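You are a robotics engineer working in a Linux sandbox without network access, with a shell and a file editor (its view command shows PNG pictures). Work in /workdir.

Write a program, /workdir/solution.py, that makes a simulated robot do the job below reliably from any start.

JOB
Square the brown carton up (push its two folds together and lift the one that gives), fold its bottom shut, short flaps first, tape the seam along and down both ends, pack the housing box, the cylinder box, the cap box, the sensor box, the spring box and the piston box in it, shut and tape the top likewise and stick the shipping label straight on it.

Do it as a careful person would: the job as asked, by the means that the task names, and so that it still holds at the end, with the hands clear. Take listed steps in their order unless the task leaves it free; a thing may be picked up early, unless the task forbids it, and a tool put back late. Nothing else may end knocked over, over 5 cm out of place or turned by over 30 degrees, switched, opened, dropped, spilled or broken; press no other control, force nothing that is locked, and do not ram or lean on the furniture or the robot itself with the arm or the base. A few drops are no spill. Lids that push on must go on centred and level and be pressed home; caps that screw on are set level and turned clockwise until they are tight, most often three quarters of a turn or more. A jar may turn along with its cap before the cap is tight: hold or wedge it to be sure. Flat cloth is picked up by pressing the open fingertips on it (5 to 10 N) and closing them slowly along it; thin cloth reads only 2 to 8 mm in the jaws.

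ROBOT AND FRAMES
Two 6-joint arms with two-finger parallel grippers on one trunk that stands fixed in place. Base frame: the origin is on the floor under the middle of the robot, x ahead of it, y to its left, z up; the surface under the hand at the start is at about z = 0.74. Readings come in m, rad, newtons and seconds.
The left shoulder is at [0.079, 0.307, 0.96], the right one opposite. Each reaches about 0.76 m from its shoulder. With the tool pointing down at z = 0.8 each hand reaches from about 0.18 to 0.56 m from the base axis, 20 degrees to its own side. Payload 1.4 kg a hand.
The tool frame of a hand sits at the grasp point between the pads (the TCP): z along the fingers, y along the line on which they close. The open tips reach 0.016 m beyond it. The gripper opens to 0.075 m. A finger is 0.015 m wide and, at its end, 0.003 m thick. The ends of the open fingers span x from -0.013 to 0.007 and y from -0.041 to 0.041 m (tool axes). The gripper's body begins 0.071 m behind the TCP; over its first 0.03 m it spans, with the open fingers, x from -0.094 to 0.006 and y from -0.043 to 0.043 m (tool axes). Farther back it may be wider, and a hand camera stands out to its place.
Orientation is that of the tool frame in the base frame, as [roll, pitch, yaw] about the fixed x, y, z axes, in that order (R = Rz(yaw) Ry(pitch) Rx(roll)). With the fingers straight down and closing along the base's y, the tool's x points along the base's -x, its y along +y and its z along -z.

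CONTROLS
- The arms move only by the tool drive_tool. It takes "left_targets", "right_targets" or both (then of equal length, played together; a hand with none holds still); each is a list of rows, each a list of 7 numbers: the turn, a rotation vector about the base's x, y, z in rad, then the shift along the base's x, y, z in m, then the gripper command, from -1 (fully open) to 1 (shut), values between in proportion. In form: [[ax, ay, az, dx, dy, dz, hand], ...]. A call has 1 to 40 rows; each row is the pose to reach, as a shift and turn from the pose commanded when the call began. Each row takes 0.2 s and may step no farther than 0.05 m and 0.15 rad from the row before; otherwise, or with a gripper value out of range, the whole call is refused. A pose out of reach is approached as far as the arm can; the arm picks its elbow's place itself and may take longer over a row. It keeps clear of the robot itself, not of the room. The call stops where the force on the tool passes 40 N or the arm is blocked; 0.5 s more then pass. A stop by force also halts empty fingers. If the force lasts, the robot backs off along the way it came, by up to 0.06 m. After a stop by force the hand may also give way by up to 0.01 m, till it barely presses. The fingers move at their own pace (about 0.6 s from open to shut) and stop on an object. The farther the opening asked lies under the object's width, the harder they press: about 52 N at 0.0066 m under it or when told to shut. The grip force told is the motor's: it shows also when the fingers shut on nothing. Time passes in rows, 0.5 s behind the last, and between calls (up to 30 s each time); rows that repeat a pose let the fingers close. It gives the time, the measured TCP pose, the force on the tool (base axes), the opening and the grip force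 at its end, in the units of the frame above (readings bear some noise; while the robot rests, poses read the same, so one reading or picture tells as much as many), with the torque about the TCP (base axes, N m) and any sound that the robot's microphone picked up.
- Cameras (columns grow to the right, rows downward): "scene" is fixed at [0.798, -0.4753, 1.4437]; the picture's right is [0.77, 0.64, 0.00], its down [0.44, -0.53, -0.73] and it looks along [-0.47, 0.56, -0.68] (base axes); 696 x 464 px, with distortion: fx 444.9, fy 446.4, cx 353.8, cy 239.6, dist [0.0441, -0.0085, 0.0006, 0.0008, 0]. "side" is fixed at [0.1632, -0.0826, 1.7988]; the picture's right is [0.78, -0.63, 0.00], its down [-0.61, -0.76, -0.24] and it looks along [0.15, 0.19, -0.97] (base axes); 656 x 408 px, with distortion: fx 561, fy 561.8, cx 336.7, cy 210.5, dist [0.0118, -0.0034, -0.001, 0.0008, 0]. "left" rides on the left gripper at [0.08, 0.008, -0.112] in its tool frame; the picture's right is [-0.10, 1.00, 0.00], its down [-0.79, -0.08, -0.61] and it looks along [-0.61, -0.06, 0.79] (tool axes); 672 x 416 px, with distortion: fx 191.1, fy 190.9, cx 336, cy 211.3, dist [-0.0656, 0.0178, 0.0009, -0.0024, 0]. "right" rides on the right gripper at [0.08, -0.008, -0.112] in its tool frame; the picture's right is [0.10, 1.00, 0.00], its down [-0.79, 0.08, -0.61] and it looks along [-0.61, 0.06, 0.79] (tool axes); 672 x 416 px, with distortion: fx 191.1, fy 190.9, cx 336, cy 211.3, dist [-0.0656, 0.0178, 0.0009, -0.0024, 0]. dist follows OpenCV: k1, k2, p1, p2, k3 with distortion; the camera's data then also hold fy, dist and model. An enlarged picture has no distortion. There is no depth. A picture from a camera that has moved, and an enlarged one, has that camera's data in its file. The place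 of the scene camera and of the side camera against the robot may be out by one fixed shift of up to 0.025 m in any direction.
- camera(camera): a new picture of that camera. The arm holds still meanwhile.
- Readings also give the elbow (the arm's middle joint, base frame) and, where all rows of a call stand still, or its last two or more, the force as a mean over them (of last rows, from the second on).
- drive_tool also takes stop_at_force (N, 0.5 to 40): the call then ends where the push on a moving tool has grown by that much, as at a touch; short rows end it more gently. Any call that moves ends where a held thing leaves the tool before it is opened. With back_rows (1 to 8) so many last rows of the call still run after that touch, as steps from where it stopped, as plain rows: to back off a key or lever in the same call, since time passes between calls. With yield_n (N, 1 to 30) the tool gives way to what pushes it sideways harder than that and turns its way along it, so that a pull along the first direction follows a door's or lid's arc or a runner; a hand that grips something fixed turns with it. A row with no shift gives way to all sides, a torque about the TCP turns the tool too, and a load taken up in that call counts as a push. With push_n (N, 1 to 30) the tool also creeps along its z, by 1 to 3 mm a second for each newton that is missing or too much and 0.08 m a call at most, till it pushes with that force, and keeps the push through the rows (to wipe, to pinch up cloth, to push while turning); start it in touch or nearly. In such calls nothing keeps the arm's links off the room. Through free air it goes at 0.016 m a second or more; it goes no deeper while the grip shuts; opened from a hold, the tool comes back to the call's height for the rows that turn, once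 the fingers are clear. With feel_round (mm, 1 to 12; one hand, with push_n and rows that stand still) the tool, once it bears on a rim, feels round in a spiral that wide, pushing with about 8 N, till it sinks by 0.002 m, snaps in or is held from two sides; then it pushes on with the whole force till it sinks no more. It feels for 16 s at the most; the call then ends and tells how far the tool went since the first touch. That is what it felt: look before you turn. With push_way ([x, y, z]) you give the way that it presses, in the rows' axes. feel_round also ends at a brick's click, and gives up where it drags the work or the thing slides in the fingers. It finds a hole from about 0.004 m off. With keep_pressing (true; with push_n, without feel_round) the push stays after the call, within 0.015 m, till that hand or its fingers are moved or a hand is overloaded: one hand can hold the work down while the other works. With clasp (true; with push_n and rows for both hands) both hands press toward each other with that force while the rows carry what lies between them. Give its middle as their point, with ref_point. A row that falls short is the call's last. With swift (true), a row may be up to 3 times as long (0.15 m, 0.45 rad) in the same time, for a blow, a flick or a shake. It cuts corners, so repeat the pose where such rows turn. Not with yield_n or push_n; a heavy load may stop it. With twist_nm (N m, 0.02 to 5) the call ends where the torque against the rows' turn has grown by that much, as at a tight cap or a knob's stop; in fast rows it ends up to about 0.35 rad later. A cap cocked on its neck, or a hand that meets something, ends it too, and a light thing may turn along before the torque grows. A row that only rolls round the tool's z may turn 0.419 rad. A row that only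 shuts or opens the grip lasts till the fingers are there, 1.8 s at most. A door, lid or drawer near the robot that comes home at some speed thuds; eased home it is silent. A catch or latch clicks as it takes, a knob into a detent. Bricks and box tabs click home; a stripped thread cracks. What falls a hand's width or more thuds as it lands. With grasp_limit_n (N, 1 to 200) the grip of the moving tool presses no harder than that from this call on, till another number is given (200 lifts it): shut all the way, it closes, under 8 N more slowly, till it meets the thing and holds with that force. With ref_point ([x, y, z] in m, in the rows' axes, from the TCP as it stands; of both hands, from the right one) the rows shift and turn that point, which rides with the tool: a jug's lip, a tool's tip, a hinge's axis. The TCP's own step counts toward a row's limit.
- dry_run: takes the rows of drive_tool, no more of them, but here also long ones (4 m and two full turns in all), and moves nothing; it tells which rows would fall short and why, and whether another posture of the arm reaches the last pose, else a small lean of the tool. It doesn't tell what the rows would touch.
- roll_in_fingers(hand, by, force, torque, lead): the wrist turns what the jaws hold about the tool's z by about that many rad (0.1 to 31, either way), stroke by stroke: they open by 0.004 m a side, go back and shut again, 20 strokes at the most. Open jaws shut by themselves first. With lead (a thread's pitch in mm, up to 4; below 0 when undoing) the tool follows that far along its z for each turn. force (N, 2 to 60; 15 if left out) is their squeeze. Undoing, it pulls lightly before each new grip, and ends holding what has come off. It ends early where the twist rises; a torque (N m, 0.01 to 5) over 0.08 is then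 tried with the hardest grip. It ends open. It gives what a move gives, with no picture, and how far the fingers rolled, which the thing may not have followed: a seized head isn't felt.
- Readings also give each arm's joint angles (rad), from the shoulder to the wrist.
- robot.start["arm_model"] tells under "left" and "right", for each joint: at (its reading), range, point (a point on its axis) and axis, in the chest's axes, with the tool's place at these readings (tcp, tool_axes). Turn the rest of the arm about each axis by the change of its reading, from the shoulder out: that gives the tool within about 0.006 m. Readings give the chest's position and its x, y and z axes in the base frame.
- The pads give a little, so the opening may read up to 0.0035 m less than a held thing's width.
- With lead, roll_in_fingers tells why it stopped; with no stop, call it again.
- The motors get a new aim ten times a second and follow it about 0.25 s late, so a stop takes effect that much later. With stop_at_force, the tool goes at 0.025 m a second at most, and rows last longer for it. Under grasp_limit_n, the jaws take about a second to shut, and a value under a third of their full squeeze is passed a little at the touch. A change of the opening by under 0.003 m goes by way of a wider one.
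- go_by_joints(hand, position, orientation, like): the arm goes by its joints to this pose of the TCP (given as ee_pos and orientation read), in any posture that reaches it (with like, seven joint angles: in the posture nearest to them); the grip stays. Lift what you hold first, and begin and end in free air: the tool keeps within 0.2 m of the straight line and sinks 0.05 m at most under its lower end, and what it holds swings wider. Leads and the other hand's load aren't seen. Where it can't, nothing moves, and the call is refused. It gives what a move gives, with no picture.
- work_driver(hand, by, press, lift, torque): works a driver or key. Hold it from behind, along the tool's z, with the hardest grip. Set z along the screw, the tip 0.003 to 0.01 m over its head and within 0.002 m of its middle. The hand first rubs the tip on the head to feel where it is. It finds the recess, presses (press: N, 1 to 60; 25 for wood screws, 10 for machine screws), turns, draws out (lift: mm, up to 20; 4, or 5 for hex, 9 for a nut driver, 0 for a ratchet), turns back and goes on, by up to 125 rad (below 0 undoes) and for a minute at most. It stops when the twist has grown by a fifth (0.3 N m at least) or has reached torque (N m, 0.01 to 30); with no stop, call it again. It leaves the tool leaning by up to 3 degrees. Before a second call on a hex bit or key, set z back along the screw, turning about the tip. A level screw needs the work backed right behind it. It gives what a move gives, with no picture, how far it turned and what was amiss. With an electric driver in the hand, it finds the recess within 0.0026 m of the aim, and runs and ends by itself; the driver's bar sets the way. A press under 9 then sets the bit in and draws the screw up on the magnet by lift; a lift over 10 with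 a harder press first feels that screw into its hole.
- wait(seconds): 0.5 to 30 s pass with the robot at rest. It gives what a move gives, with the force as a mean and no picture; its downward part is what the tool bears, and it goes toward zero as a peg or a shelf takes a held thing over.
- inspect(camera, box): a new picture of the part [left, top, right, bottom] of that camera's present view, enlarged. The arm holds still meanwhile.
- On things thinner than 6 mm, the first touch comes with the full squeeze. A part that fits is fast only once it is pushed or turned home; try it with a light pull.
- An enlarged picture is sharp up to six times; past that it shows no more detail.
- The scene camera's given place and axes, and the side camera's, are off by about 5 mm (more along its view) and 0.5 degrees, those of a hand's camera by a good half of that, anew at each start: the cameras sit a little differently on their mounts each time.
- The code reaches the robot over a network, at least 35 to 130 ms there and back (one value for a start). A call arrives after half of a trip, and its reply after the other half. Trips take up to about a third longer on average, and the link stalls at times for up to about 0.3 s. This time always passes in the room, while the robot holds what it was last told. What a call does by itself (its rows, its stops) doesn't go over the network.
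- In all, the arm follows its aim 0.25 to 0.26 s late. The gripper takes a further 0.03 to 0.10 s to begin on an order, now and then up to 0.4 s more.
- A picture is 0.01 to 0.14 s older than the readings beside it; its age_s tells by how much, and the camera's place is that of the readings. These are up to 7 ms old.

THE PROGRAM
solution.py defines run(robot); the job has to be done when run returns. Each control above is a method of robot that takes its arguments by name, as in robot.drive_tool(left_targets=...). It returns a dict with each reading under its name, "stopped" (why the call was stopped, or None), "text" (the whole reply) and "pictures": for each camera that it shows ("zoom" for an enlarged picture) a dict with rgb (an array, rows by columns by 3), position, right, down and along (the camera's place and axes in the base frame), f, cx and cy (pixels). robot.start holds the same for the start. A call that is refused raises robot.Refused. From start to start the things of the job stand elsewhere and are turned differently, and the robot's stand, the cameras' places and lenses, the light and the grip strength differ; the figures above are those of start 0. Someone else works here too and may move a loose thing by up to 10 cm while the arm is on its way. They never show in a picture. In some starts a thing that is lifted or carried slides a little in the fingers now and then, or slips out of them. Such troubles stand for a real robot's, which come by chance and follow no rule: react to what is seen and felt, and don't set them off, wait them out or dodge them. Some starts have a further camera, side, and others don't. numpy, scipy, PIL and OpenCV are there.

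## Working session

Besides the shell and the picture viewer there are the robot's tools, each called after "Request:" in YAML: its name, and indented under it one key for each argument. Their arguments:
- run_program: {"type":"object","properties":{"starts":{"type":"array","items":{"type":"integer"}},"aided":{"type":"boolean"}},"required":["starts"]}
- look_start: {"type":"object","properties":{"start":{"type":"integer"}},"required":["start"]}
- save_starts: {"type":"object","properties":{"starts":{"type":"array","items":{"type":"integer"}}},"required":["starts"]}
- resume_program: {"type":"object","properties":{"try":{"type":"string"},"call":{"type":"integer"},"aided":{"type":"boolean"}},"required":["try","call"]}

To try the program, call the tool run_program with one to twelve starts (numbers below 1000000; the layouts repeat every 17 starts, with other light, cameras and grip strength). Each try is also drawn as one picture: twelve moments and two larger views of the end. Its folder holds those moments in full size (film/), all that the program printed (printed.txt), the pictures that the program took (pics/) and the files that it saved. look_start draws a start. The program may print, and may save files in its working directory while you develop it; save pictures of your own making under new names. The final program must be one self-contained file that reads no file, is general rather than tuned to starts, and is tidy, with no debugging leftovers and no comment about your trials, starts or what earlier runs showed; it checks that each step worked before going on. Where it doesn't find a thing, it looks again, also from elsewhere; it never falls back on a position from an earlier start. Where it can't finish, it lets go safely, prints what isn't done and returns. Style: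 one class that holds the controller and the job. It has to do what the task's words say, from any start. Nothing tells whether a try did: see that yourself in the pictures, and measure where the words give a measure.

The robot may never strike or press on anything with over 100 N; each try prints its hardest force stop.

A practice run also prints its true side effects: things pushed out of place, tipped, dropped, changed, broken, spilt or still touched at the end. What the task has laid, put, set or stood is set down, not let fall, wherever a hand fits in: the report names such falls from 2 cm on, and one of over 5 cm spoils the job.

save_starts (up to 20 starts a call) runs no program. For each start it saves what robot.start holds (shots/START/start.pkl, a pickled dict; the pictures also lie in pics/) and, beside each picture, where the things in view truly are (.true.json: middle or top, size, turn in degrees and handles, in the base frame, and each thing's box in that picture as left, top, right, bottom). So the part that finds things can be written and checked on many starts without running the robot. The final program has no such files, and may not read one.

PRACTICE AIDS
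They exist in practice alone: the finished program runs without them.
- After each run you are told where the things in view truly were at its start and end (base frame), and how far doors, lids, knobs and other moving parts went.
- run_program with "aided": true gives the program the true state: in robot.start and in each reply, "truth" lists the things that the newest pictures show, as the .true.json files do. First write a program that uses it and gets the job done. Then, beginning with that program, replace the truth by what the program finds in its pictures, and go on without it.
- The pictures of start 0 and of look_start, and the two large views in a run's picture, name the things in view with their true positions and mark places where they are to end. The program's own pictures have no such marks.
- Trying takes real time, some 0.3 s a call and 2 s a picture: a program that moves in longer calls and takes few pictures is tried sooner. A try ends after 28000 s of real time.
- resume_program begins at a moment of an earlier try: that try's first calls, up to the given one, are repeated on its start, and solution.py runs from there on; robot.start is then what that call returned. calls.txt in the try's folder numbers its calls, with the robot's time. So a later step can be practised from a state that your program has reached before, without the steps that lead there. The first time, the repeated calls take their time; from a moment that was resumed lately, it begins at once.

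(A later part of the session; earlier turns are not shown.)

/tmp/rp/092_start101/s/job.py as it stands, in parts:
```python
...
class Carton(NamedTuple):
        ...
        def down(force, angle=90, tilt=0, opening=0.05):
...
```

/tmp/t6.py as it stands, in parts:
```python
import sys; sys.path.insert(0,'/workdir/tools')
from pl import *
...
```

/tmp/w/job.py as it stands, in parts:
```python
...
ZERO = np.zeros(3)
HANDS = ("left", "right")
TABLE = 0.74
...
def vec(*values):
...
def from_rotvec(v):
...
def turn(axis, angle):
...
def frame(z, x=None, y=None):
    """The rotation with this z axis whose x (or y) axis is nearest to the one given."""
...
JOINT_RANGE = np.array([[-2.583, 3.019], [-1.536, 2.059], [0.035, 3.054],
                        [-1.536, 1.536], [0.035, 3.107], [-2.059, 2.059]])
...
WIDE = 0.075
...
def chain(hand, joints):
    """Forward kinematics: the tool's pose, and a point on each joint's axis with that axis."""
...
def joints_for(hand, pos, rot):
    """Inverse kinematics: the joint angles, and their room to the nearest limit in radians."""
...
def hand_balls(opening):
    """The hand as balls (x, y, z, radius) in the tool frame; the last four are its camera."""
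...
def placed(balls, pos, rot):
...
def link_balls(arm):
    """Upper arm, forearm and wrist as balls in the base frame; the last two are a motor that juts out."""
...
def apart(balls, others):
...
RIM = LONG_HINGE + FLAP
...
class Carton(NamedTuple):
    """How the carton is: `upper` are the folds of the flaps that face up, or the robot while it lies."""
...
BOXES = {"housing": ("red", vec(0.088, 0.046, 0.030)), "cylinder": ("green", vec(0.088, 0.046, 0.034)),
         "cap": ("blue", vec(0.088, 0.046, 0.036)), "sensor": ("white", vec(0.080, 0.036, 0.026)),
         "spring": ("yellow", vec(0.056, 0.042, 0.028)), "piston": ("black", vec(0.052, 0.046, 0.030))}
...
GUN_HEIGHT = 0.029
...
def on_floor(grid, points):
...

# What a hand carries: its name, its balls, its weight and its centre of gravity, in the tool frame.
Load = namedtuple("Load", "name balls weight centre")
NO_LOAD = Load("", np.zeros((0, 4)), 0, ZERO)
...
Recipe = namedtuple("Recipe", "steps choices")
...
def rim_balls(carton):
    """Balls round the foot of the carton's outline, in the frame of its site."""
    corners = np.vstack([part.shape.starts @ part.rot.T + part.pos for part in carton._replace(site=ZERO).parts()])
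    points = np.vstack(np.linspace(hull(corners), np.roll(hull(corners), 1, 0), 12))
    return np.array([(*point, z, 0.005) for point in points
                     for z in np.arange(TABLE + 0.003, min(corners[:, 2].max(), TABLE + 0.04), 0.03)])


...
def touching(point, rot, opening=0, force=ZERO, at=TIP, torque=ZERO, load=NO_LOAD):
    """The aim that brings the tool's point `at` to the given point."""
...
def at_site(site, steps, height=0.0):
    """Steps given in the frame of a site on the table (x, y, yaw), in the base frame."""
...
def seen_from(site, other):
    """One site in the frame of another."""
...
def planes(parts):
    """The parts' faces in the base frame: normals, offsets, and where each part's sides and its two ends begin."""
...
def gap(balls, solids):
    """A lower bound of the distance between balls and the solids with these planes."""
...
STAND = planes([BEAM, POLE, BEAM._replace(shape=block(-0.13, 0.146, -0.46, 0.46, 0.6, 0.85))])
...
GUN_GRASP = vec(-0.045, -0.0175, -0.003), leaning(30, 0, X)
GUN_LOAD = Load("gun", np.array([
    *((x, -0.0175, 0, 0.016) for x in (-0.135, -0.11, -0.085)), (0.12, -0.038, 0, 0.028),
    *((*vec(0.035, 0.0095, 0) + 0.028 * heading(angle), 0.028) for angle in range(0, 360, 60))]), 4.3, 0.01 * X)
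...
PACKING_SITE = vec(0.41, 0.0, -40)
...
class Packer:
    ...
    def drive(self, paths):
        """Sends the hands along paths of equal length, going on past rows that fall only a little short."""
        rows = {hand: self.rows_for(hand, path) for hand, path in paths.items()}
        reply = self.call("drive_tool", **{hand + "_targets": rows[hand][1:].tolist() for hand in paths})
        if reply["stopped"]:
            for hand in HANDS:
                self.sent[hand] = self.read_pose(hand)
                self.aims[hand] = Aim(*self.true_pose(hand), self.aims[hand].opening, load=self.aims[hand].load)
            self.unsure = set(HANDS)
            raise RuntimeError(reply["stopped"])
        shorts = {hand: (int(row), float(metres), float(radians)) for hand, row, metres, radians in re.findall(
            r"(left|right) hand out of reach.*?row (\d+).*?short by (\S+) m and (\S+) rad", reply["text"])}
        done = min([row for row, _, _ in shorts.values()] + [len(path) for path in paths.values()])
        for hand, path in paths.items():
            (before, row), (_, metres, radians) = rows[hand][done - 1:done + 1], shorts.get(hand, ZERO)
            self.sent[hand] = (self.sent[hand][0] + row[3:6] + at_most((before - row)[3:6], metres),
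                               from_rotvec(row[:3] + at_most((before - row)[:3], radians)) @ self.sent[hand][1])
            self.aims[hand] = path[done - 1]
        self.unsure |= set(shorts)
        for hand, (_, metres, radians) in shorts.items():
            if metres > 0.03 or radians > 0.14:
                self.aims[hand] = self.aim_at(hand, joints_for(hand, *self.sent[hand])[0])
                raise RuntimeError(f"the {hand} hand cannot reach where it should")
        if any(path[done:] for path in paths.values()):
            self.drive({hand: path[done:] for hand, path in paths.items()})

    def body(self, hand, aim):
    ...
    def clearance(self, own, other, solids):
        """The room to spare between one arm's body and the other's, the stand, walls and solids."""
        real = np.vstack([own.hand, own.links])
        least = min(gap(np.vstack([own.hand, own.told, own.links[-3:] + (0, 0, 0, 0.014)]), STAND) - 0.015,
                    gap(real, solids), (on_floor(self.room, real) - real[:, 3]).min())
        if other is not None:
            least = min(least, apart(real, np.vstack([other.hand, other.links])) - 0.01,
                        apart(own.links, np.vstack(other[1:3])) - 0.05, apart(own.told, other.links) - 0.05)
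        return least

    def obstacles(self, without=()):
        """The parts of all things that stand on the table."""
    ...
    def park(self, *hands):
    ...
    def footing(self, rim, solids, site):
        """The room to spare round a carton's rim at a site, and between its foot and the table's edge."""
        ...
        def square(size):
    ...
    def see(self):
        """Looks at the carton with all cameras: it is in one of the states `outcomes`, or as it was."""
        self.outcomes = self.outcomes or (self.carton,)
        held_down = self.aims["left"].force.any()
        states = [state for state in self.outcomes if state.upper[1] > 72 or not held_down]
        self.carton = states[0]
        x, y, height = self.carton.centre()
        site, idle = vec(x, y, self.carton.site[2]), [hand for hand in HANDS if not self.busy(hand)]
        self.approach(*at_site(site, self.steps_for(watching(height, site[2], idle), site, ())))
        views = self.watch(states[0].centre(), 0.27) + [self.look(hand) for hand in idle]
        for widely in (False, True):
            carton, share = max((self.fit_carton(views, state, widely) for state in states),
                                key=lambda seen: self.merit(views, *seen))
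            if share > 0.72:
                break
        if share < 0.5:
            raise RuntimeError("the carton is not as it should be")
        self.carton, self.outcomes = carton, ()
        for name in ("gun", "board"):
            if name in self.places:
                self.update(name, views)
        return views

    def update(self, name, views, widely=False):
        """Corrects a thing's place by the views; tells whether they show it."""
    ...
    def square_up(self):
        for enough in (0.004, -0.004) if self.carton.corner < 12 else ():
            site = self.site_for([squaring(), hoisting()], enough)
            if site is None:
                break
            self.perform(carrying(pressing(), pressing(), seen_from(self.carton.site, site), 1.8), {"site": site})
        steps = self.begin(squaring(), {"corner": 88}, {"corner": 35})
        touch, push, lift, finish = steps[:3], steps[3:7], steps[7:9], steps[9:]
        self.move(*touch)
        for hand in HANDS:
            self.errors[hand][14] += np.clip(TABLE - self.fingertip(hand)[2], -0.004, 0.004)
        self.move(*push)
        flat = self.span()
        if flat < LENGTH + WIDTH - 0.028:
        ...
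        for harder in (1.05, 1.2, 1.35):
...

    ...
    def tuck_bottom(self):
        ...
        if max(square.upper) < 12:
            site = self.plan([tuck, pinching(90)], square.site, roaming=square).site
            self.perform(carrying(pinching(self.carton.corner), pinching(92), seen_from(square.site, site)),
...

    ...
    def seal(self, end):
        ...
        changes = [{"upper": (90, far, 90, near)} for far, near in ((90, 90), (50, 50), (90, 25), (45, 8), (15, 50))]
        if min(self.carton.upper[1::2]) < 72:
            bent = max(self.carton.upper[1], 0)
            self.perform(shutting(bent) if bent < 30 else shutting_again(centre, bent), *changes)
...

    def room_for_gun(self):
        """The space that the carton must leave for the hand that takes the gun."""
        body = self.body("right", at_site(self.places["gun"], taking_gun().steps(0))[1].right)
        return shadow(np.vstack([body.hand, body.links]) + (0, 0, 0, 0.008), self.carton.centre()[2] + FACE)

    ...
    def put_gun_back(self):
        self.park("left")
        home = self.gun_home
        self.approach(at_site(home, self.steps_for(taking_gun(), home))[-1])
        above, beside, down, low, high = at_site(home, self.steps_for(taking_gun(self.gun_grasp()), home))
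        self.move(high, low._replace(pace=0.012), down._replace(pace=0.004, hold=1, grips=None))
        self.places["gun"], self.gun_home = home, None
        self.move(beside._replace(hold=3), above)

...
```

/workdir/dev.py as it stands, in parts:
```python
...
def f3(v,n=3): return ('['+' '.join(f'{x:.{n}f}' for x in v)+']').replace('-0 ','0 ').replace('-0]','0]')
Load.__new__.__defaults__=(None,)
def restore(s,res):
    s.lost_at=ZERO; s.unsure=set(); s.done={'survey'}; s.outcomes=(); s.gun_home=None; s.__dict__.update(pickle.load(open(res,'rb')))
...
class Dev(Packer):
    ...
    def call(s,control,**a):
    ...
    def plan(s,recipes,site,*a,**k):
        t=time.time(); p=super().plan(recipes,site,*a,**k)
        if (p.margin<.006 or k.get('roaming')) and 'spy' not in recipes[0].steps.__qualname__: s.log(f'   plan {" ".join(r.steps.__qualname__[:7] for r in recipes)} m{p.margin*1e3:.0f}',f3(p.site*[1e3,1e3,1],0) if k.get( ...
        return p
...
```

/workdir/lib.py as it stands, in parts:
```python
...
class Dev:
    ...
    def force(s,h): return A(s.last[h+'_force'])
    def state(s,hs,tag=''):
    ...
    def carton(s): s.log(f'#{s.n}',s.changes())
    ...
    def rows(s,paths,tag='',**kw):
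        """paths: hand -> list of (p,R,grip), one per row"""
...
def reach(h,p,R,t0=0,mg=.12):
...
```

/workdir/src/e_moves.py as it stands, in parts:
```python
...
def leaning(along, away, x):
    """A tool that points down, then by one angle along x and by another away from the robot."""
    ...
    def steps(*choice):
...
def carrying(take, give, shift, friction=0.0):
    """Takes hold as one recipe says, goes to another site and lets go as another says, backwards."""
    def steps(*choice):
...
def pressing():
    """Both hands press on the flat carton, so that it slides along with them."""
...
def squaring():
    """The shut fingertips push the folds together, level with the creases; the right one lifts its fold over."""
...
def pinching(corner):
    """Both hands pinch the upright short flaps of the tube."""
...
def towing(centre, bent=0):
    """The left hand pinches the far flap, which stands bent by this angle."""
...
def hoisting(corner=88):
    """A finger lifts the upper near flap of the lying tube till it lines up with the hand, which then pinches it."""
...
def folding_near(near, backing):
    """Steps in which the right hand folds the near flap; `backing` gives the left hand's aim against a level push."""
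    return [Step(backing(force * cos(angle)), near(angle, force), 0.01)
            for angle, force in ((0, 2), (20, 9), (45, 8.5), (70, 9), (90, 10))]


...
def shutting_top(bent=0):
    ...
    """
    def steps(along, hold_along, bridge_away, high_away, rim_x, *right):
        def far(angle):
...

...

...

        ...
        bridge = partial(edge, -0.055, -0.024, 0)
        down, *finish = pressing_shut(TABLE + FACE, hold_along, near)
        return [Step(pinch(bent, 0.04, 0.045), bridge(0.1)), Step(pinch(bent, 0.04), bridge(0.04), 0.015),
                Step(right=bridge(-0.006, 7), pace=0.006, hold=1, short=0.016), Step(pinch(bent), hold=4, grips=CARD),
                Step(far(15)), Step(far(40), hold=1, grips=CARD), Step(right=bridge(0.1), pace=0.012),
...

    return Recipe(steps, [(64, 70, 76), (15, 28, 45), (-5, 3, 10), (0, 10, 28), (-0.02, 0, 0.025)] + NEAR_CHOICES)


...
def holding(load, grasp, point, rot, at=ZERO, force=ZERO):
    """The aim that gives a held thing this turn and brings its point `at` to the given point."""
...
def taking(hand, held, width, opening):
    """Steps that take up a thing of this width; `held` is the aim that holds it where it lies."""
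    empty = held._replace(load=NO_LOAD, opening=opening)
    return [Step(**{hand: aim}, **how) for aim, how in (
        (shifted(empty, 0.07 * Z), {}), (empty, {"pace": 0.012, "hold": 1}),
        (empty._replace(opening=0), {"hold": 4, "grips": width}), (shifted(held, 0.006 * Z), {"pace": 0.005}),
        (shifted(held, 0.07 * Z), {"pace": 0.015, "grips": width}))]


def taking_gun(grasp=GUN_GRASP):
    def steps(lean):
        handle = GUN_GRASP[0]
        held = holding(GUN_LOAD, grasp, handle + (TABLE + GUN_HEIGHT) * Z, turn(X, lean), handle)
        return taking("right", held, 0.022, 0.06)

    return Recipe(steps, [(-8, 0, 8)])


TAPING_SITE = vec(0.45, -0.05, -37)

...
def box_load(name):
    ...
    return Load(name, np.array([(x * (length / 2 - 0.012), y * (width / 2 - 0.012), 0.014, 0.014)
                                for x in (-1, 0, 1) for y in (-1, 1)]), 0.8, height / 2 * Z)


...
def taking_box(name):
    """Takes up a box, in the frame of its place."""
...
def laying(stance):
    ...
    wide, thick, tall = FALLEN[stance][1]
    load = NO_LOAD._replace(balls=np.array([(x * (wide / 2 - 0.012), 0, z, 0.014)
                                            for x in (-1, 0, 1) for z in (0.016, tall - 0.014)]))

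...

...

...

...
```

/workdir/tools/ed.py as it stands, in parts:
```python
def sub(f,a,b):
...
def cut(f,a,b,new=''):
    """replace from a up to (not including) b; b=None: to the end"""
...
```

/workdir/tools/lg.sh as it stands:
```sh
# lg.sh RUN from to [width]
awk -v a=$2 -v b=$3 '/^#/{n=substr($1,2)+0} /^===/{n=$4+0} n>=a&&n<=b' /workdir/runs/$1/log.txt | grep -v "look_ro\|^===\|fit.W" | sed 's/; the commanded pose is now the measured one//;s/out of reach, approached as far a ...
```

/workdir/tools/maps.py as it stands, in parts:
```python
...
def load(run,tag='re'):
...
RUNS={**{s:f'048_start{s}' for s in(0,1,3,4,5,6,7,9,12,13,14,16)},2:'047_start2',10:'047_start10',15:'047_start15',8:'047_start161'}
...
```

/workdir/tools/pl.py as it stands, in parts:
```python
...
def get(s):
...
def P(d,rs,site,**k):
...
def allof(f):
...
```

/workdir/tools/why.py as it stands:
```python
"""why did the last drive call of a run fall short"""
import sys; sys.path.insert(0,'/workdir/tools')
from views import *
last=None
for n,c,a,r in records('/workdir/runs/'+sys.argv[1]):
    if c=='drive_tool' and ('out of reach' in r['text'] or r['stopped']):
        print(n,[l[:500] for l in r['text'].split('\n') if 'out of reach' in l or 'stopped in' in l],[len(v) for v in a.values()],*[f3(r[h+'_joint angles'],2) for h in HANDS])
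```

```bash
cd /workdir; cat > /tmp/e.py <<'E'
import sys; sys.path.insert(0,'/workdir/tools')
from ed import *
cut('e_moves','    def steps(along, hold_along, bridge_away, high_away','        down, *finish','''    def steps(along, hold_along, low_away, high_away, rim_x, rim_yaw, *right):
        def far(angle):
            return pinch(angle, force=-3 * Z, torque=(0.3 + angle / 400) * X)

        def edge(share, x, y, yaw, height, force=0):
            rot = turn(Z, yaw) @ leaning(-37, np.interp(height, (0.06, 0.1), (low_away, high_away)), -X)
            return touching(vec(x, y, TABLE + FACE + SHORT_HINGE + height), rot, 0, -force * Z,
                            TIP - 0.008 * X - share * vec(0.086, 0, 0.061))

        def on_rim(angle, force=0, up=0.0):
            return edge(0.75, rim_x, FLAP * (1 - sin(angle)), rim_yaw, 0.006 + FLAP * cos(angle) + up, force)

        near, pinch = partial(on_near_flap, TABLE + FACE, *right), partial(on_far_flap, TABLE + FACE, -0.096, along)
        bridge = partial(edge, 0.5, -0.002, -0.024, 0)
''')
sub('e_moves','(0, 10, 28), (-0.02, 0, 0.025)] + NEAR_CHOICES)','(0, 10, 28), (0.035, 0.065, 0.09), (-60, -40, -20)]\n                  + NEAR_CHOICES)')
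sub('e_moves','(64, 70, 76), (15, 28, 45), (-5, 3, 10)','(64, 70, 76), (15, 28, 45), (-5, 3, 13)')
sub('e_moves','bridge(-0.006, 7), pace=0.006, hold=1, short=0.016','bridge(-0.007, 7), pace=0.006, hold=1, short=0.016')
E
python /tmp/e.py; cd /tmp/w; python /tmp/t6.py; cd /workdir; grep "===" runs/092_start101/log.txt | tail -8;  grep "===" runs/092_start97/log.txt | tail -7; cat /tmp/res.py
```

```text
[  0.45  -0.03 -30.  ] -2 c3.7 0.1rj (0.45,-0.03,-30) 69 30 13 28 90 -54 -1 -29 30 -94 3s
1 r j-2 c64 st150 [0.40 1.01 0.95 1.46 0.94 0.75]
12 l j60 c4 st164 [0.59 0.33 1.63 0.64 1.39 0.18]
13 r j9 c4 st154 [0.36 0.82 1.29 0.63 1.00 1.87]
14 r j10 c6 st136 [0.35 0.83 1.36 0.56 1.00 1.85]
[  0.44  -0.08 -42.  ] 9 c0.7 0.1rj (0.44,-0.08,-42) 70 26 5 16 90 -47 1 -31 31 -97 2s
[  0.42  -0.09 -25.  ] -2 c4.8 0.1rj (0.42,-0.09,-25) 64 26 11 28 90 -60 16 -23 34 -93 3s
0 r j-0 c65 st205 [0.24 0.70 1.32 1.44 0.84 0.39]
1 r j-2 c63 st150 [0.30 0.87 1.22 1.46 1.02 0.56]
6 r j-0 c25 st205 [0.24 0.70 1.32 1.44 0.84 0.39]
7 l j39 c4 st4 [1.21 0.54 2.19 -0.56 2.62 -0.39]
12 l j60 c6 st140 [0.77 0.42 1.49 0.72 1.51 0.41]
13 r j17 c4 st155 [0.27 0.68 1.53 0.60 0.97 1.79]
14 r j18 c6 st137 [0.26 0.70 1.58 0.54 0.97 1.78]
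=== pack-spring call 320 t=972 real=1410 cpu=134
=== fail325 call 325 t=982 real=1421 cpu=135
=== recover335 call 335 t=1003 real=1444 cpu=138
=== pack-piston call 351 t=1044 real=1494 cpu=140
=== tuck_top call 378 t=1113 real=1582 cpu=148
=== fail392 call 392 t=1182 real=1699 cpu=195
=== recover401 call 401 t=1211 real=1725 cpu=198
=== fail415 call 415 t=1280 real=1872 cpu=239
=== fail351 call 351 t=1055 real=1515 cpu=195
=== recover360 call 360 t=1084 real=1541 cpu=196
=== fail360 call 360 t=1084 real=1581 cpu=228
=== recover369 call 369 t=1140 real=1622 cpu=229
=== fail369 call 369 t=1140 real=1651 cpu=257
=== recover378 call 378 t=1196 real=1692 cpu=259
=== fail378 call 378 t=1196 real=1747 cpu=289
import sys; sys.path.insert(0,'/workdir')
from dev import *
def run(robot):
    d=Dev(robot,'/workdir/runs/'+STATE); d.stop=STOP; d.maxfail=MAXF; d.chunk=CHUNK; d.work()
```

```bash
cd /workdir; cat > /tmp/e.py <<'E'
import sys; sys.path.insert(0,'/workdir/tools')
from ed import *
sub('d_aims','''# What a hand carries: its name, its balls, its weight and its centre of gravity, in the tool frame.
Load = namedtuple("Load", "name balls weight centre")''','''# What a hand carries: its name, balls, weight and centre of gravity in the tool frame, and the squeeze it may get.
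FULL_SQUEEZE, BOX_SQUEEZE = 200, 28
Load = namedtuple("Load", "name balls weight centre squeeze", defaults=(FULL_SQUEEZE,))''')
sub('e_moves','''    empty = held._replace(load=NO_LOAD, opening=opening)''','''    empty = held._replace(load=NO_LOAD._replace(squeeze=held.load.squeeze), opening=opening)''')
sub('e_moves','{"hold": 4, "grips": width}','{"hold": 6, "grips": width}')
sub('e_moves','0.8, height / 2 * Z)','0.8, height / 2 * Z, BOX_SQUEEZE)')
sub('e_moves','''    load = NO_LOAD._replace(balls=np.array([(x * (wide / 2 - 0.012), 0, z, 0.014)
                                            for x in (-1, 0, 1) for z in (0.016, tall - 0.014)]))''','''    load = Load("", np.array([(x * (wide / 2 - 0.012), 0, z, 0.014) for x in (-1, 0, 1) for z in (0.016, tall - 0.014)]),
                0, ZERO, BOX_SQUEEZE)''')
sub('f_core','''        reply = self.call("drive_tool", **{hand + "_targets": rows[hand][1:].tolist() for hand in paths})''','''        reply = self.call("drive_tool", **{hand + "_targets": rows[hand][1:].tolist() for hand in paths},
                          grasp_limit_n=min(aim.load.squeeze for path in paths.values() for aim in path))''')
sub('f_core','''        least = min(gap(np.vstack([own.hand, own.told, own.links[-3:] + (0, 0, 0, 0.014)]), STAND) - 0.015,
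                    gap(real, solids), (on_floor(self.room, real) - real[:, 3]).min())''','''        least = min(gap(np.vstack([own.hand, own.told, own.links[-3:]]), STAND) - 0.028,
                    gap(real, solids), (on_floor(self.room, real) - 1.55 * real[:, 3]).min())''')
sub('dev.py','Load.__new__.__defaults__=(None,)','Load.__new__.__defaults__=(None,200)')
E
python /tmp/e.py; cd /tmp/w; cat > /tmp/t7.py <<'E'
import sys; sys.path.insert(0,'/workdir/tools')
from pl import *
for s in sorted(RUNS):
    if s==2: continue
    d=get(s); d.log=lambda *a:0; g=d.places['gun']; o=f'{s} {f3(g*[1e3,1e3,1],0)}'
    for lean in (-8,0,8):
        w=[]
        for i,st in enumerate(at_site(g,taking_gun().steps(lean))):
            b=d.body('right',st.right); B=np.vstack([b.hand,b.told,b.links[-3:]])
            G=[gap(x[None],STAND) for x in B]; k=np.argmin(G); w.append((G[k],i,k-len(b.hand),k-len(B),b.room))
        m=min(w); o+=f' | {m[0]*1e3:.0f} st{m[1]} b{m[2]},{m[3]} j{min(x[4] for x in w)*100:.0f}'
    print(o, P(d,[taking_gun()],g,without=['gun','board','carton'])[1])
E
python /tmp/t7.py
```

```text
0 [248 -430 -89] | 25 st1 b12,-34 j35 | 22 st1 b12,-34 j25 | 21 st1 b-36,-82 j14 -3 c3.5 0.1rc (0.25,-0.43,-89) -8 0s
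1 [390 -497 -82] | 150 st1 b12,-34 j11 | 149 st1 b12,-34 j10 | 148 st1 b12,-34 j9 11 c0.4 0.1rj (0.39,-0.50,-82) -6 0s
3 [391 -418 -96] | 167 st3 b-9,-55 j42 | 166 st3 b-9,-55 j45 | 166 st3 b-9,-55 j45 5 c1.3 0.3rc (0.39,-0.42,-96) 2 0s
4 [368 -482 -89] | 145 st1 b12,-34 j32 | 143 st1 b9,-37 j32 | 136 st1 b9,-37 j31 11 c0.2 0.4rc (0.37,-0.48,-89) 3 0s
5 [438 -463 -80] | 192 st1 b12,-34 j14 | 190 st1 b12,-34 j13 | 189 st1 b12,-34 j12 13 c0.0 0.0rj (0.44,-0.46,-80) 0 0s
6 [381 -522 -110] | 135 st3 b-9,-55 j43 | 134 st3 b-9,-55 j45 | 134 st3 b-9,-55 j45 24 c0.0 0.3rc (0.38,-0.52,-110) 0 0s
7 [461 -546 -105] | 221 st3 b-9,-55 j38 | 220 st3 b-9,-55 j45 | 220 st3 b-9,-55 j45 6 c1.0 0.3rc (0.46,-0.55,-105) 2 0s
8 [405 -534 -97] | 179 st3 b-9,-55 j35 | 178 st3 b-9,-55 j35 | 178 st3 b-9,-55 j34 18 c0.0 0.3rc (0.40,-0.53,-97) 0 0s
9 [340 -426 -81] | 102 st1 b-33,-79 j41 | 100 st0 b-33,-79 j42 | 99 st0 b-33,-79 j36 27 c0.0 0.3rc (0.34,-0.43,-81) 0 0s
10 [305 -343 -74] | 51 st1 b12,-34 j46 | 49 st1 b12,-34 j42 | 48 st1 b12,-34 j32 21 c0.0 0.1rc (0.31,-0.34,-74) 0 0s
12 [411 -364 -92] | 195 st3 b-9,-55 j33 | 194 st3 b-9,-55 j45 | 189 st1 b-36,-82 j45 15 c0.0 0.3rc (0.41,-0.36,-92) 0 0s
13 [394 -363 -93] | 175 st3 b-9,-55 j38 | 175 st3 b-9,-55 j46 | 173 st1 b-36,-82 j45 27 c0.0 0.3rc (0.39,-0.36,-93) 0 0s
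14 [443 -414 -97] | 217 st3 b-9,-55 j30 | 217 st3 b-9,-55 j45 | 217 st3 b-9,-55 j44 27 c0.0 0.3rc (0.44,-0.41,-97) 0 0s
15 [419 -516 -87] | 184 st1 b12,-34 j14 | 182 st1 b12,-34 j13 | 180 st1 b12,-34 j12 13 c0.0 0.1rj (0.42,-0.52,-87) 0 0s
16 [269 -397 -100] | 38 st3 b-9,-55 j47 | 37 st3 b-9,-55 j46 | 37 st3 b-9,-55 j45 9 c0.4 0.3rc (0.27,-0.40,-100) -2 0s
```

```bash
cd /workdir; cat > /tmp/t8.py <<'E'
import sys; sys.path.insert(0,'/workdir')
import pickle,numpy as np,re
for s in (85,88,95,97,98,101,106):
    run=f'/workdir/runs/092_start{s}'; f=open(run+'/rec.pkl','rb'); r=pickle.load(f)[3]
    g=[t for t in r['truth'] if 'gun' in t['name']]
    print(s,[ (np.round(np.array(t['centre'])*1e3),t['yaw']) for t in g])
    L=open(run+'/log.txt').read().split('\n'); o=''
    for i,l in enumerate(L):
        if 'put_gun' in l or ('grasp' in l and 'put_gun' in L[i+1]+L[i+2]): o+=' '+(l.split()[0]+''.join(re.findall(r'gun\[.*?\]',l)) if 'put_gun' in l else '\n'+l.strip())
    print(o)
E
python /tmp/t8.py
```

```text
85 []
 
grasp [-1 0 2] [-1 -2 -1] #221gun[236 -442 835 -90 8] #222gun[235 -444 775 -90 9] #223gun[232 -449 769 -86 0]
88 []
 
grasp [-1 1 -1] [0 1 1] #173 #174gun[388 -422 770 -96 1] #175gun[391 -423 769 -89 0] 
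grasp [-1 1 -2] [0 2 1] #418gun[390 -424 834 -89 1] #419gun[389 -424 769 -89 1] #420gun[392 -425 769 -83 0]
95 []
 
grasp [-10 0 2] [0 -2 0] #163gun[306 -346 837 -75 0] #164gun[301 -346 769 -75 0] #165gun[304 -347 769 -69 0] 
grasp [-3 0 0] [0 2 0] #382gun[305 -346 838 -70 0] #383gun[299 -346 769 -70 0] #384gun[302 -347 769 -65 0]
97 []
 
grasp [-2 1 1] [0 0 1] #171 #172gun[411 -369 769 -92 0] #173gun[412 -369 769 -88 0]
98 []
 
grasp [-3 0 0] [0 2 0] #255gun[399 -363 835 -91 0] #256gun[396 -364 769 -91 0] #257
101 []
 
grasp [-1 0 -1] [0 1 0] #188 #189gun[275 -400 770 -101 1] #190gun[278 -401 769 -94 0]
106 []
 
grasp [-3 0 0] [0 0 1] #187 #188gun[368 -481 770 -87 1] #189gun[372 -482 769 -80 0] 
grasp [-2 0 -1] [0 0 1] #227 #228gun[371 -481 774 -79 7] #229gun[375 -481 769 -73 0]
```

```bash
cd /tmp/w; cat /tmp/m.py; ls /tmp/sees | tr '\n' ' '; grep -n -B8 -A3 "did not shut" /workdir/runs/092_start10[16]/log.txt | cut -d- -f3- | cut -c1-150 | head -60
```

```text
import sys; sys.path.insert(0,'/workdir/tools')
from views import *
for f in sorted(glob.glob('/tmp/sees/*'+(sys.argv[1] if sys.argv[1:] else '')+'*')):
    vs,C,places,c0=pickle.load(open(f,'rb'))
    for v in vs:
        for k in('tone','rgb','free'): v[k]=v[k].astype(np.float32)
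    scr=[p for n,x in places.items() if n not in('carton','board') for p in THINGS[n].model(*x)]
    o=[];seen=[]
    for c,sh,m in C:
        c=Carton(*c); key=np.r_[c.site*[500,500,1],c.corner,c.upper,c.lying*50]
        if any(abs(key-k).max()<8 for k in seen) or sh<.35: continue
        seen.append(key); P=c.parts(); n=g=0
        for v in vs:
            e=outline(v,P,scr); px,q=match(v,P,e,.004); ok=(q>.25)&(abs(misses(v,P,e._replace(pixel=px)))<np.hypot(.002,1/e.scale))
            n+=e.inner.sum(); g+=(ok&e.inner).sum()
        o.append(f'{f3(c.upper,0)}s{sh:.2f} c{m-sh-(C[0][2]-C[0][1]):+.2f} i{g}/{n}')
    if len(o)>1: print(f[-10:-4],' '.join(o))
090_start101_067.pkl 090_start101_090.pkl 090_start101_109.pkl 090_start101_125.pkl 090_start101_139.pkl 090_start101_153.pkl 090_start101_166.pkl 090_start101_180.pkl 090_start101_218.pkl 090_start94_055.pkl 090_start94_073.pkl 090_start94_089.pkl 090_start94_101.pkl 090_start94_113.pkl 090_start94_124.pkl 090_start94_136.pkl 090_start94_178.pkl 090_start94_191.pkl 090_start94_208.pkl 090_start94_220.pkl 090_start94_305.pkl 090_start94_317.pkl 090_start94_329.pkl 090_start94_341.pkl 090_start94_353.pkl 090_start94_365.pkl 092_start101_063.pkl 092_start101_080.pkl 092_start101_094.pkl 092_start101_108.pkl 092_start101_121.pkl 092_start101_135.pkl 092_start101_144.pkl 092_start101_157.pkl 092_start101_196.pkl 092_start101_213.pkl 092_start101_231.pkl 092_start101_244.pkl 092_start101_335.pkl 092_start101_364.pkl 092_start101_378.pkl 092_start101_392.pkl 092_start101_401.pkl 092_start101_415.pkl 092_start106_055.pkl 092_start106_072.pkl 092_start106_089.pkl 092_start106_101.pkl 092_start106_113.pkl 092_start106_125.pkl 092_start106_137.pkl 092_start106_145.pkl 092_start106_156.pkl 092_start106_195.pkl 092_start106_235.pkl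    fit4 0.74 [405 -57 -44] c88 [96 0 95 0] err[1 0 0 0]
   fit4 0.67 [405 -57 -45] c87 [96 1 94 1] err[0 0 0 -1]
#128 perform L op2.6 R 
#129 perform Le[-5 1 -12]F[4 -1 4] op30.3 Re[-2 -6 -2]F[-1 -1 14] carton[355 -116 861 -45 90] fbf=90 kbf=68
#130 perform Le[-8 9 -10]F[0 -1 17] Re[-1 -5 -2]F[0 -2 12] kbf=90
#131 perform Le[-7 10 -10]F[2 0 18] R lbf=98
   fit3 0.77 [399 -62 -45] c88 [80 88 92 82] err[0 -1 0 0]
   fit3 0.76 [399 -62 -45] c88 [80 89 78 69] err[0 0 0 0]

=== fail135 call 135 t=450 real=666 cpu=96
#136 let_go L R carton[346 -98 861 -47 90] lbf=96 fbf=53 kbf=53
   fit4 0.75 [391 -49 -47] c88 [84 60 96 87] err[1 -1 0 0]

#131 perform L op2.7 R carton[360 -108 861 -46 90]
#132 perform Le[-6 3 -13]F[2 -1 6] op30.0 Re[-2 -7 -4]F[2 -3 14] carton[355 -115 861 -45 90] fbf=90 kbf=64
#133 perform Le[-1 10 -7]F[-1 1 17] Re[-2 -7 -4]F[3 -1 14] lbf=100 kbf=90
#134 perform Le[-1 10 -7]F[0 0 19] R 
   fit2 0.62 [417 -57 -44] c83 [90 93 86 92] err[6 5 0 1]
   fit2 0.64 [417 -57 -44] c82 [90 93 88 28] err[5 6 0 1]
   fit2W 0.62 [417 -57 -44] c83 [90 93 86 92] err[6 5 0 1]
   fit2W 0.66 [416 -56 -43] c85 [90 91 90 27] err[4 7 0 2]

=== fail137 call 137 t=484 real=719 cpu=114
#138 let_go L R carton[350 -97 861 -47 90] lbf=97 kbf=53 fbf=53
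   fit3 0.59 [411 -51 -48] c85 [87 61 81 88] err[3 -4 0 -1]
```

```bash
cd /tmp/w; cat > /workdir/tools/gaps.py <<'E'
"""smallest told gaps that the robot accepted, and those at refusals"""
import sys; sys.path.insert(0,'/workdir')
from dev import *
def parts(h,p):
    a=chain(h,np.clip(joints_for(h,*p)[0],*JOINT_RANGE.T)); L=link_balls(a); return L,a
def go(run):
    f=open('/workdir/runs/'+run+'/rec.pkl','rb'); out={}; op={h:WIDE for h in HANDS}
    def rd(r,h): return vec(*r[h+'_ee_pos']),Rotation.from_euler('xyz',r[h+'_orientation']).as_matrix()
    r=pickle.load(f)[3]; sent={h:rd(r,h) for h in HANDS}
    while True:
        try: n,c,a,r=pickle.load(f)
        except EOFError: break
        if c=='go_by_joints': sent[a['hand']]=vec(*a['position']),Rotation.from_euler('xyz',a['orientation']).as_matrix()
        if c!='drive_tool': continue
        rows={h:np.array(a[h+'_targets']) for h in HANDS if h+'_targets' in a}; N=len(next(iter(rows.values())))
        sh=[int(x) for x in re.findall(r'out of reach.*?row (\d+)',r['text'])]; N=min([N]+sh); cur=dict(sent)
        for i in sorted({*range(0,N,2),N-1}):
            for h,R in rows.items(): cur[h]=sent[h][0]+R[i,3:6],from_rotvec(R[i,:3])@sent[h][1]; op[h]=round((1-R[i,6])/2*WIDE,3)
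            B={}
            for h in HANDS:
                L,arm=parts(h,cur[h]); H=placed(hand_balls(op[h]),*cur[h]); B[h]=dict(f=H[:-7],w=H[-7:-4],c=H[-4:],m=L[-2:],l=L[:-2])
            G={''.join(sorted(k+j)):0 for k in 'fwcml' for j in 'fwcml'}
            G={k:min(apart(B['left'][k[0]],B['right'][k[1]]),apart(B['left'][k[1]],B['right'][k[0]])) for k in G}
            G.update({'S'+k:min(gap(B[h][k][-3:] if k=='l' else B[h][k],STAND) for h in HANDS) for k in 'fwcml'})
            if i==N-1 and 'would meet' in r['text']: print(run,n,re.findall('would meet[^;,.]*',r['text'])[0],{k:round(v*1e3) for k,v in G.items() if v<.06})
            else:
                for k,v in G.items(): out[k]=min(out.get(k,(9,0)),(v,n))
        sent={h:rd(r,h) for h in HANDS} if r['stopped'] else cur
    print(run,' '.join(f'{k}{v*1e3:.0f}#{n}' for k,(v,n) in out.items() if v<.06))
for run in sys.argv[1:]: go(run)
E
python /workdir/tools/gaps.py 092_start{85,88,95,97,98,101,106}
```

```text
092_start85 462 would meet the robot's body {'Sf': 10, 'Sw': 60}
092_start85 466 would meet the robot's body {'Sf': 4, 'Sw': 54}
092_start85 467 would meet the robot's body {'Sf': -7, 'Sw': 44}
092_start85 468 would meet the robot's body {'Sf': -15, 'Sw': 25, 'Sl': 44}
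092_start85 469 would meet the robot's body {'Sf': -23, 'Sw': 14, 'Sm': 54, 'Sl': 24}
092_start85 ff40#147 cf59#452 fm20#205 fl54#207 mw50#205 mm19#119 lm58#119 Sf17#190 Sw46#87 Sc24#52 Sl24#453
092_start88 367 would meet the robot's body {'Sw': 53, 'Sl': 26}
092_start88 395 would meet the other arm {'ff': 43, 'fm': 8, 'mw': 39}
092_start88 396 would meet the other arm {'ff': 32, 'fw': 57, 'fm': 5, 'mw': 36}
092_start88 397 would meet the other arm {'ff': 17, 'fw': 46, 'fm': 1, 'mw': 32}
092_start88 398 would meet the other arm {'ff': 7, 'fw': 43, 'fm': 16, 'mw': 50}
092_start88 ff19#399 fw51#399 cf51#366 fm8#157 fl51#164 mw30#157 mm19#101 lm58#101 Sf40#189 Sw51#368 Sc24#208 Sl24#368
092_start95 339 would meet the robot's body {'Sw': 42, 'Sm': 57, 'Sl': 17}
092_start95 340 would meet the robot's body {'Sw': 37, 'Sm': 52, 'Sl': 8}
092_start95 341 would meet the robot's body {'Sw': 33, 'Sm': 46, 'Sl': 4}
092_start95 366 would meet the other arm {'ff': 39, 'fm': 5, 'mw': 26}
092_start95 ff34#123 fw53#123 cf58#338 fm5#367 fl42#155 mw34#367 mm18#98 lm55#98 Sf20#69 Sw25#342 Sc25#178 Sm41#342 Sl2#342
092_start97 ff38#130 fw55#130 cf56#164 fm16#156 fl39#163 mw41#156 mm19#102 lm57#102 Sf33#187 Sw45#204 Sc27#204 Sl41#158
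092_start98 77 would meet the robot's body {'Sc': 18}
092_start98 78 would meet the robot's body {'Sc': 16}
092_start98 79 would meet the robot's body {'Sc': 14}
092_start98 80 would meet the robot's body {'Sc': 11}
092_start98 81 would meet the robot's body {'Sc': 7}
092_start98 82 would meet the robot's body {'Sc': 3}
092_start98 83 would meet the robot's body {'Sc': -3, 'Sl': 58}
092_start98 84 would meet the robot's body {'Sc': -9, 'Sl': 49}
092_start98 85 would meet the robot's body {'Sc': -11, 'Sl': 44}
092_start98 ff34#212 fw53#212 cf56#247 fm17#239 fl42#246 mw39#239 mm19#184 Sf25#153 Sw39#288 Sc-32#86 Sm40#153 Sl30#241
092_start101 ff33#102 fw53#129 cf47#176 fm22#174 fl45#176 mw47#174 mm19#101 Sf16#265 Sw49#70 Sc29#51 Sm50#66 Sl25#176
092_start106 176 would meet the other arm {'fm': 1, 'mw': 54}
092_start106 177 would meet the other arm {'ff': 55, 'fm': -3, 'fl': 59, 'mw': 51}
092_start106 178 would meet the other arm {'ff': 36, 'fw': 51, 'fm': -9, 'fl': 54, 'mw': 41}
092_start106 179 would meet the other arm {'ff': 13, 'fw': 32, 'fm': -12, 'fl': 42, 'mw': 31}
092_start106 180 would meet the other arm {'ff': -16, 'fw': 10, 'fm': -19, 'fl': 27, 'ww': 57, 'mw': 24, 'lw': 56}
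092_start106 217 would meet the other arm {'ff': 55, 'fm': 2, 'mw': 49}
092_start106 218 would meet the other arm {'ff': 40, 'fw': 57, 'fm': -1, 'mw': 43}
092_start106 219 would meet the other arm {'ff': 18, 'fw': 42, 'fm': -4, 'fl': 55, 'mw': 34}
092_start106 220 would meet the other arm {'ff': -1, 'fw': 33, 'fm': 5, 'fl': 48, 'mw': 45}
092_start106 ff-14#181 fw10#181 fm-18#181 fl28#181 ww58#181 mw24#181 lw57#181 mm20#107 lm33#107 Sf29#78 Sw38#78 Sc27#61 Sl43#78
```

```bash
cd /workdir; sh tools/lg.sh 092_start98 52 100 130 | grep -v "fit" | head -50; grep -h "touch" runs/092_start*/log.txt | tr -d '\n'
```

```text
#53 approac R gun[392 -367 769 -87 0]
   plan squarin hoistin m-17  2s
   plan squarin hoistin m6 [401 -6 -108] 14s
#64 perform L R carton[415 -2 742 -107 0]
#65 approac L gun[382 -372 769 -80 0]
   plan squarin m-5  1s
#84 square_ Le[-6 6 -1] Re[-2 1 36]  !! right hand (row 1: the arm would meet the robot's body; short by 0.032 m and 0.0 rad)
FAIL square_up RuntimeError('the right hand cannot reach where it should') square_up:1861 move:1336 drive:45 drive1:48
#86 let_go LF[6 0 -2] R 
   plan squarin hoistin m-16  1s
   plan squarin hoistin m10 [384 57 -85] 8s
   touch left -1.6   touch right -4.4   touch left -1.4   touch right -2.4   touch left -0.0   touch right -1.7   touch left -1.9   touch right -5.1   touch left -2.7   touch right -3.3   touch left -2.1   touch right -2.8   touch left -1.8   touch right -1.2   touch left -1.9   touch right -0.8
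```

```bash
cd /workdir; sh tools/lg.sh 092_start98 96 135 170 | grep -v "fit" | head -30;  python tools/why.py 092_start98 | cut -c1-330 | tail -4; sed -n 1,8p runs/092_start98/log.txt | cut -c1-220
```

```text
#102 perform L R carton[388 52 742 -83 0]
#104 approac R gun[404 -363 769 -97 0]
#115 square_ Le[-11 4 1] Re[12 5 4]  !! stopped in row 16 (right hand): the force on the tool passed its limit at 40 N (the readings are from after the stop); the command
FAIL square_up RuntimeError('stopped in row 16 (right hand): the force on the tool passed its limit at 40 N (the readings are from after the stop)') square_up:1861 move:1
#116 let_go L Re[-2 -4 -3] gun[393 -359 769 -90 0]
   plan squarin hoistin m3  11s
   plan squarin hoistin m6 [401 3 -108] 48s
   plan squarin m4  11s
#133 square_ Le[-9 5 -1]F[-1 3 9] Re[-7 -4 0]F[-2 -2 10] 
   touch left -1.9
   touch right -0.8
#134 square_ L R 
#135 square_ L 
83 ["right hand out of reach, approached as far as the arm can: row 1 (row 1: the arm would meet the robot's body; short by 0.028 m and 0.0 rad)"] [7, 7] [0.20 0.79 0.00 1.75 0.40 1.02 0.11] [-0.26 0.17 0.00 2.66 -0.05 1.01 0.25]
84 ["right hand out of reach, approached as far as the arm can: row 1 (row 1: the arm would meet the robot's body; short by 0.032 m and 0.0 rad)"] [6, 6] [0.20 0.80 0.00 1.75 0.39 1.03 0.10] [-0.26 0.17 0.00 2.66 -0.05 1.01 0.25]
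85 ["right hand out of reach, approached as far as the arm can: row 1 (row 1: the arm would meet the robot's body; short by 0.004 m and 0.052 rad)"] [11, 11] [0.21 0.80 0.00 1.75 0.39 1.01 0.12] [-0.26 0.17 0.00 2.66 -0.06 1.01 0.26]
115 ['stopped in row 16 (right hand): the force on the tool passed its limit at 40 N (the readings are from after the stop); the commanded pose is now the measured one'] [16, 16] [0.07 0.52 0.00 2.34 0.01 1.07 0.43] [-0.09 0.64 0.00 2.10 0.12 0.89 -0.00]
#2 look_ro R 
#4 look_ro R 
#6 look_ro R 
#8 look_ro RF[4 1 2] 
#9 look_ro R 
#11 look_ro RF[-6 -3 0] 
#13 look_ro RF[-6 2 0] 
#15 look_ro R 
```

```bash
cd /workdir; cat > /tmp/t8.py <<'E'
import sys,pickle,numpy as np
for s in (98,88):
    f=open(f'/workdir/runs/092_start{s}/rec.pkl','rb'); o=''; last=None
    while True:
        try: n,c,a,r=pickle.load(f)
        except EOFError: break
        for t in r.get('truth') or []:
            if 'gun' in t['name'] and t['centre'][2]<.772:
                k=(*np.round(np.array(t['centre'][:2])*1e3).astype(int).tolist(),round(t['yaw']))
                if k!=last: o+=f" #{n}t{r.get('time_s',0):.0f}{c[0]}{k}".replace(', ',' ')
                last=k
    print(s,o[:1500])
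E
python /tmp/t8.py; grep -A12 "=== survey" runs/092_start98/log.txt | cut -c1-150
```

```text
98  #8t20d(401 -363 -93) #53t180d(392 -367 -87) #65t221d(382 -372 -80) #104t311d(404 -363 -97) #116t329d(393 -359 -90) #158t471d(398 -364 -91) #222t678d(398 -367 -90) #256t780d(396 -364 -91)
88  #8t20d(391 -421 -97) #139t468d(390 -425 -97) #174t576d(388 -422 -96) #175t578d(391 -423 -89) #380t1159d(390 -425 -89) #419t1265d(389 -424 -89) #420t1268d(392 -425 -83)
=== survey call 43 t=123 real=154 cpu=15
   plan squarin hoistin m-2  4s
   plan squarin hoistin m6 [395 3 -110] 10s
   fit4 0.90 [434 42 -99] c2 [0 0 -2 1] err[0 0 0 0]
#50 perform LF[-5 3 0] R carton[422 22 742 -103 0]
#51 perform L R 
#53 approac R gun[392 -367 769 -87 0]
   fit4 0.91 [418 23 -103] c2 [-1 -1 -2 4] err[2 0 0 0]
   fit4 0.88 [418 24 -103] c2 [-1 -1 -2 3] err[2 0 0 0]
   plan squarin hoistin m-17  2s
   plan squarin hoistin m6 [401 -6 -108] 14s
   fit4 0.93 [417 23 -103] c2 [-1 -1 -3 3] err[1 -1 -1 0]
#64 perform L R carton[415 -2 742 -107 0]
```

```bash
cd /workdir; cat > /tmp/e.py <<'E'
import sys; sys.path.insert(0,'/workdir/tools')
from ed import *
sub('d_aims','''    return np.array([(*point, z, 0.005) for point in points
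                     for z in np.arange(TABLE + 0.003, min(corners[:, 2].max(), TABLE + 0.04), 0.03)])''','''    return np.array([(*point, TABLE + z, 0.005) for point in points for z in (0.003, 0.033)])''')
cut('e_moves','def taking_gun(','TAPING_SITE =','''def taking_gun(grasp=GUN_GRASP):
    held = holding(GUN_LOAD, grasp, (TABLE + GUN_HEIGHT) * Z, np.eye(3))
    return Recipe(partial(taking, "right", held, 0.022), [(0.044, 0.058, 0.06)])


''')
sub('h_carton','taking_gun().steps(0)','taking_gun().steps(0.058)')
sub('h_carton','''        self.park("left")
        home = self.gun_home
''','''        """Lays the gun where it was taken from, allowing for its turning a little as it is let go."""
        self.park("left")
        home = self.gun_home - (0, 0, 5)
''')
sub('h_carton','self.places["gun"], self.gun_home = home, None','self.places["gun"], self.gun_home = self.gun_home, None')
sub('h_carton','self.plan([tuck, pinching(90)], square.site, roaming=square)','self.plan([tuck, pinching(90), towing(TABLE + RIM)], square.site, roaming=square)')
sub('h_carton','''        held_down = self.aims["left"].force.any()
        states = [state for state in self.outcomes if state.upper[1] > 72 or not held_down]
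''','''        states = self.outcomes[:1] if self.aims["left"].force.any() else self.outcomes
''')
sub('h_carton','"""Looks at the carton with all cameras: it is in one of the states `outcomes`, or as it was."""','"""Looks at the carton with all cameras: it is in one of the `outcomes`, and in the first if held down."""')
sub('h_carton','self.update(name, views)\n        return views','self.update(name, views, name == "gun")\n        return views')
sub('h_carton','''        if min(self.carton.upper[1::2]) < 72:
            raise''','''        if min(self.carton.upper[1::2]) < 55:
            raise''')
sub('e_moves','''near(angle, force), 0.01)
            for angle''','''near(angle, force), 0.01, short=0.015 * (angle == 90))
            for angle''')
sub('f_core','''            least = min(least, apart(real, np.vstack([other.hand, other.links])) - 0.01,
''','''            least = min(least, apart(real, np.vstack([other.hand, other.links])) - 0.01,
                        apart(*(np.vstack([body.told, body.hand[-2:]]) for body in (own, other))) - 0.013,
''')
sub('h_carton','for enough in (0.004, -0.004) if','for enough in (0.004, -0.002, -0.006) if')
sub('dev.py',"'spy' not in recipes[0].steps.__qualname__","'spy' not in qn(recipes[0])")
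sub('dev.py',"r.steps.__qualname__[:7]","qn(r)[:7]")
sub('dev.py',"def restore(","def qn(r): return getattr(r.steps,'__qualname__','gun')\ndef restore(")
E
python /tmp/e.py; python tools/lint.py x; cd /tmp/w; cat > /tmp/t9.py <<'E'
import sys; sys.path.insert(0,'/workdir/tools')
from pl import *
def f(s):
    d=get(s); d.log=lambda *a:0; sh=lambda o:' '.join(np.array(o.split())[[0,2,3]])
    R=[squaring(),hoisting()]; c=d.carton; o=' '.join(P(d,R,c.site)[1].split()[0:3:2])+f" f{min(d.footing(rim_balls(c),planes(d.obstacles(['carton'])),c.site))*1e3:.0f}"
    site,t=P(d,R,c.site,roaming=c); o+=' > '+sh(t)+' drag '+' '.join(P(d,[carrying(pressing(),pressing(),seen_from(c.site,site),1.8)],c.site)[1].split()[0:3:2])
    d.carton=Carton(PACKING_SITE,90,lower=90,lying=False)
    o+=' box'+f3([1e3*min((d.plan([taking_box(b)],d.places[b]+(0,0,by),[b,'board']) for by in(0,180)),key=lambda p:np.linalg.norm(p.costs)).margin for b in BOXES if not d.places.update({}) ],0)
    return o
allof(f)
E
time python /tmp/t9.py
```

```text
undefined: set() {'lying', 'lower', 'upper', 'corner', 'site'} 2155 lines
unused: ['__init__']
long: [1187]
0 -73 0.2lc f18 > 10 0.2rc (0.43,0.08,-110) drag 12 0.0rj box[14 24 11 12 7 13]
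1 -4 0.2rc f18 > 12 0.3rc (0.43,-0.01,-90) drag 27 0.2lc box[15 18 11 12 10 12]
3 12 0.2rc f18 > 12 0.3rc (0.41,0.07,-86) drag 27 0.2lc box[14 23 11 12 12 14]
4 -9 0.2rc f18 > 12 1.0lc (0.40,-0.03,-70) drag 13 0.2rc box[14 24 12 10 12 12]
5 11 0.2lc f18 > 12 0.2rc (0.43,0.01,-85) drag 27 0.2lc box[13 17 10 12 11 13]
6 -2 0.2rc f18 > 11 0.2lc (0.42,-0.02,-78) drag 12 0.0lj box[14 23 11 11 5 12]
7 11 0.2rc f2 > 6 1.6lj (0.42,-0.11,-99) drag 15 0.0lj box[14 22 13 -5 11 -14]
8 -2 0.2lc f12 > 10 0.2rc (0.49,-0.03,-106) drag 12 0.8lj box[7 10 13 11 12 12]
9 3 0.2rc f18 > 12 0.6rj (0.42,0.01,-93) drag 27 0.2lc box[14 23 14 12 12 10]
10 -6 1.1lc f18 > 12 0.2rc (0.41,0.15,-87) drag 27 0.2lc box[14 16 -5 12 -4 6]
12 -21 0.14lc f18 > 12 1.0lc (0.41,0.14,-87) drag 27 0.2lc box[3 12 12 12 12 14]
13 -1 0.2rc f-7 > -3 0.2rc (0.39,0.08,-86) drag 27 0.2lc box[14 24 12 12 12 14]
14 -1 0.0rj f11 > 11 0.6rj (0.51,0.02,-88) drag 12 0.0rj box[14 25 12 12 9 14]
15 -83 0.0rj f11 > 7 0.2lc (0.42,-0.09,-85) drag 12 0.0rj box[-8 12 0 12 10 12]
16 1 1.1lc f18 > 7 0.2lc (0.39,0.17,-82) drag 16 0.8rc box[-3 -16 13 7 11 11]
real	1m5.720s
user	2m6.351s
sys	0m0.177s
```

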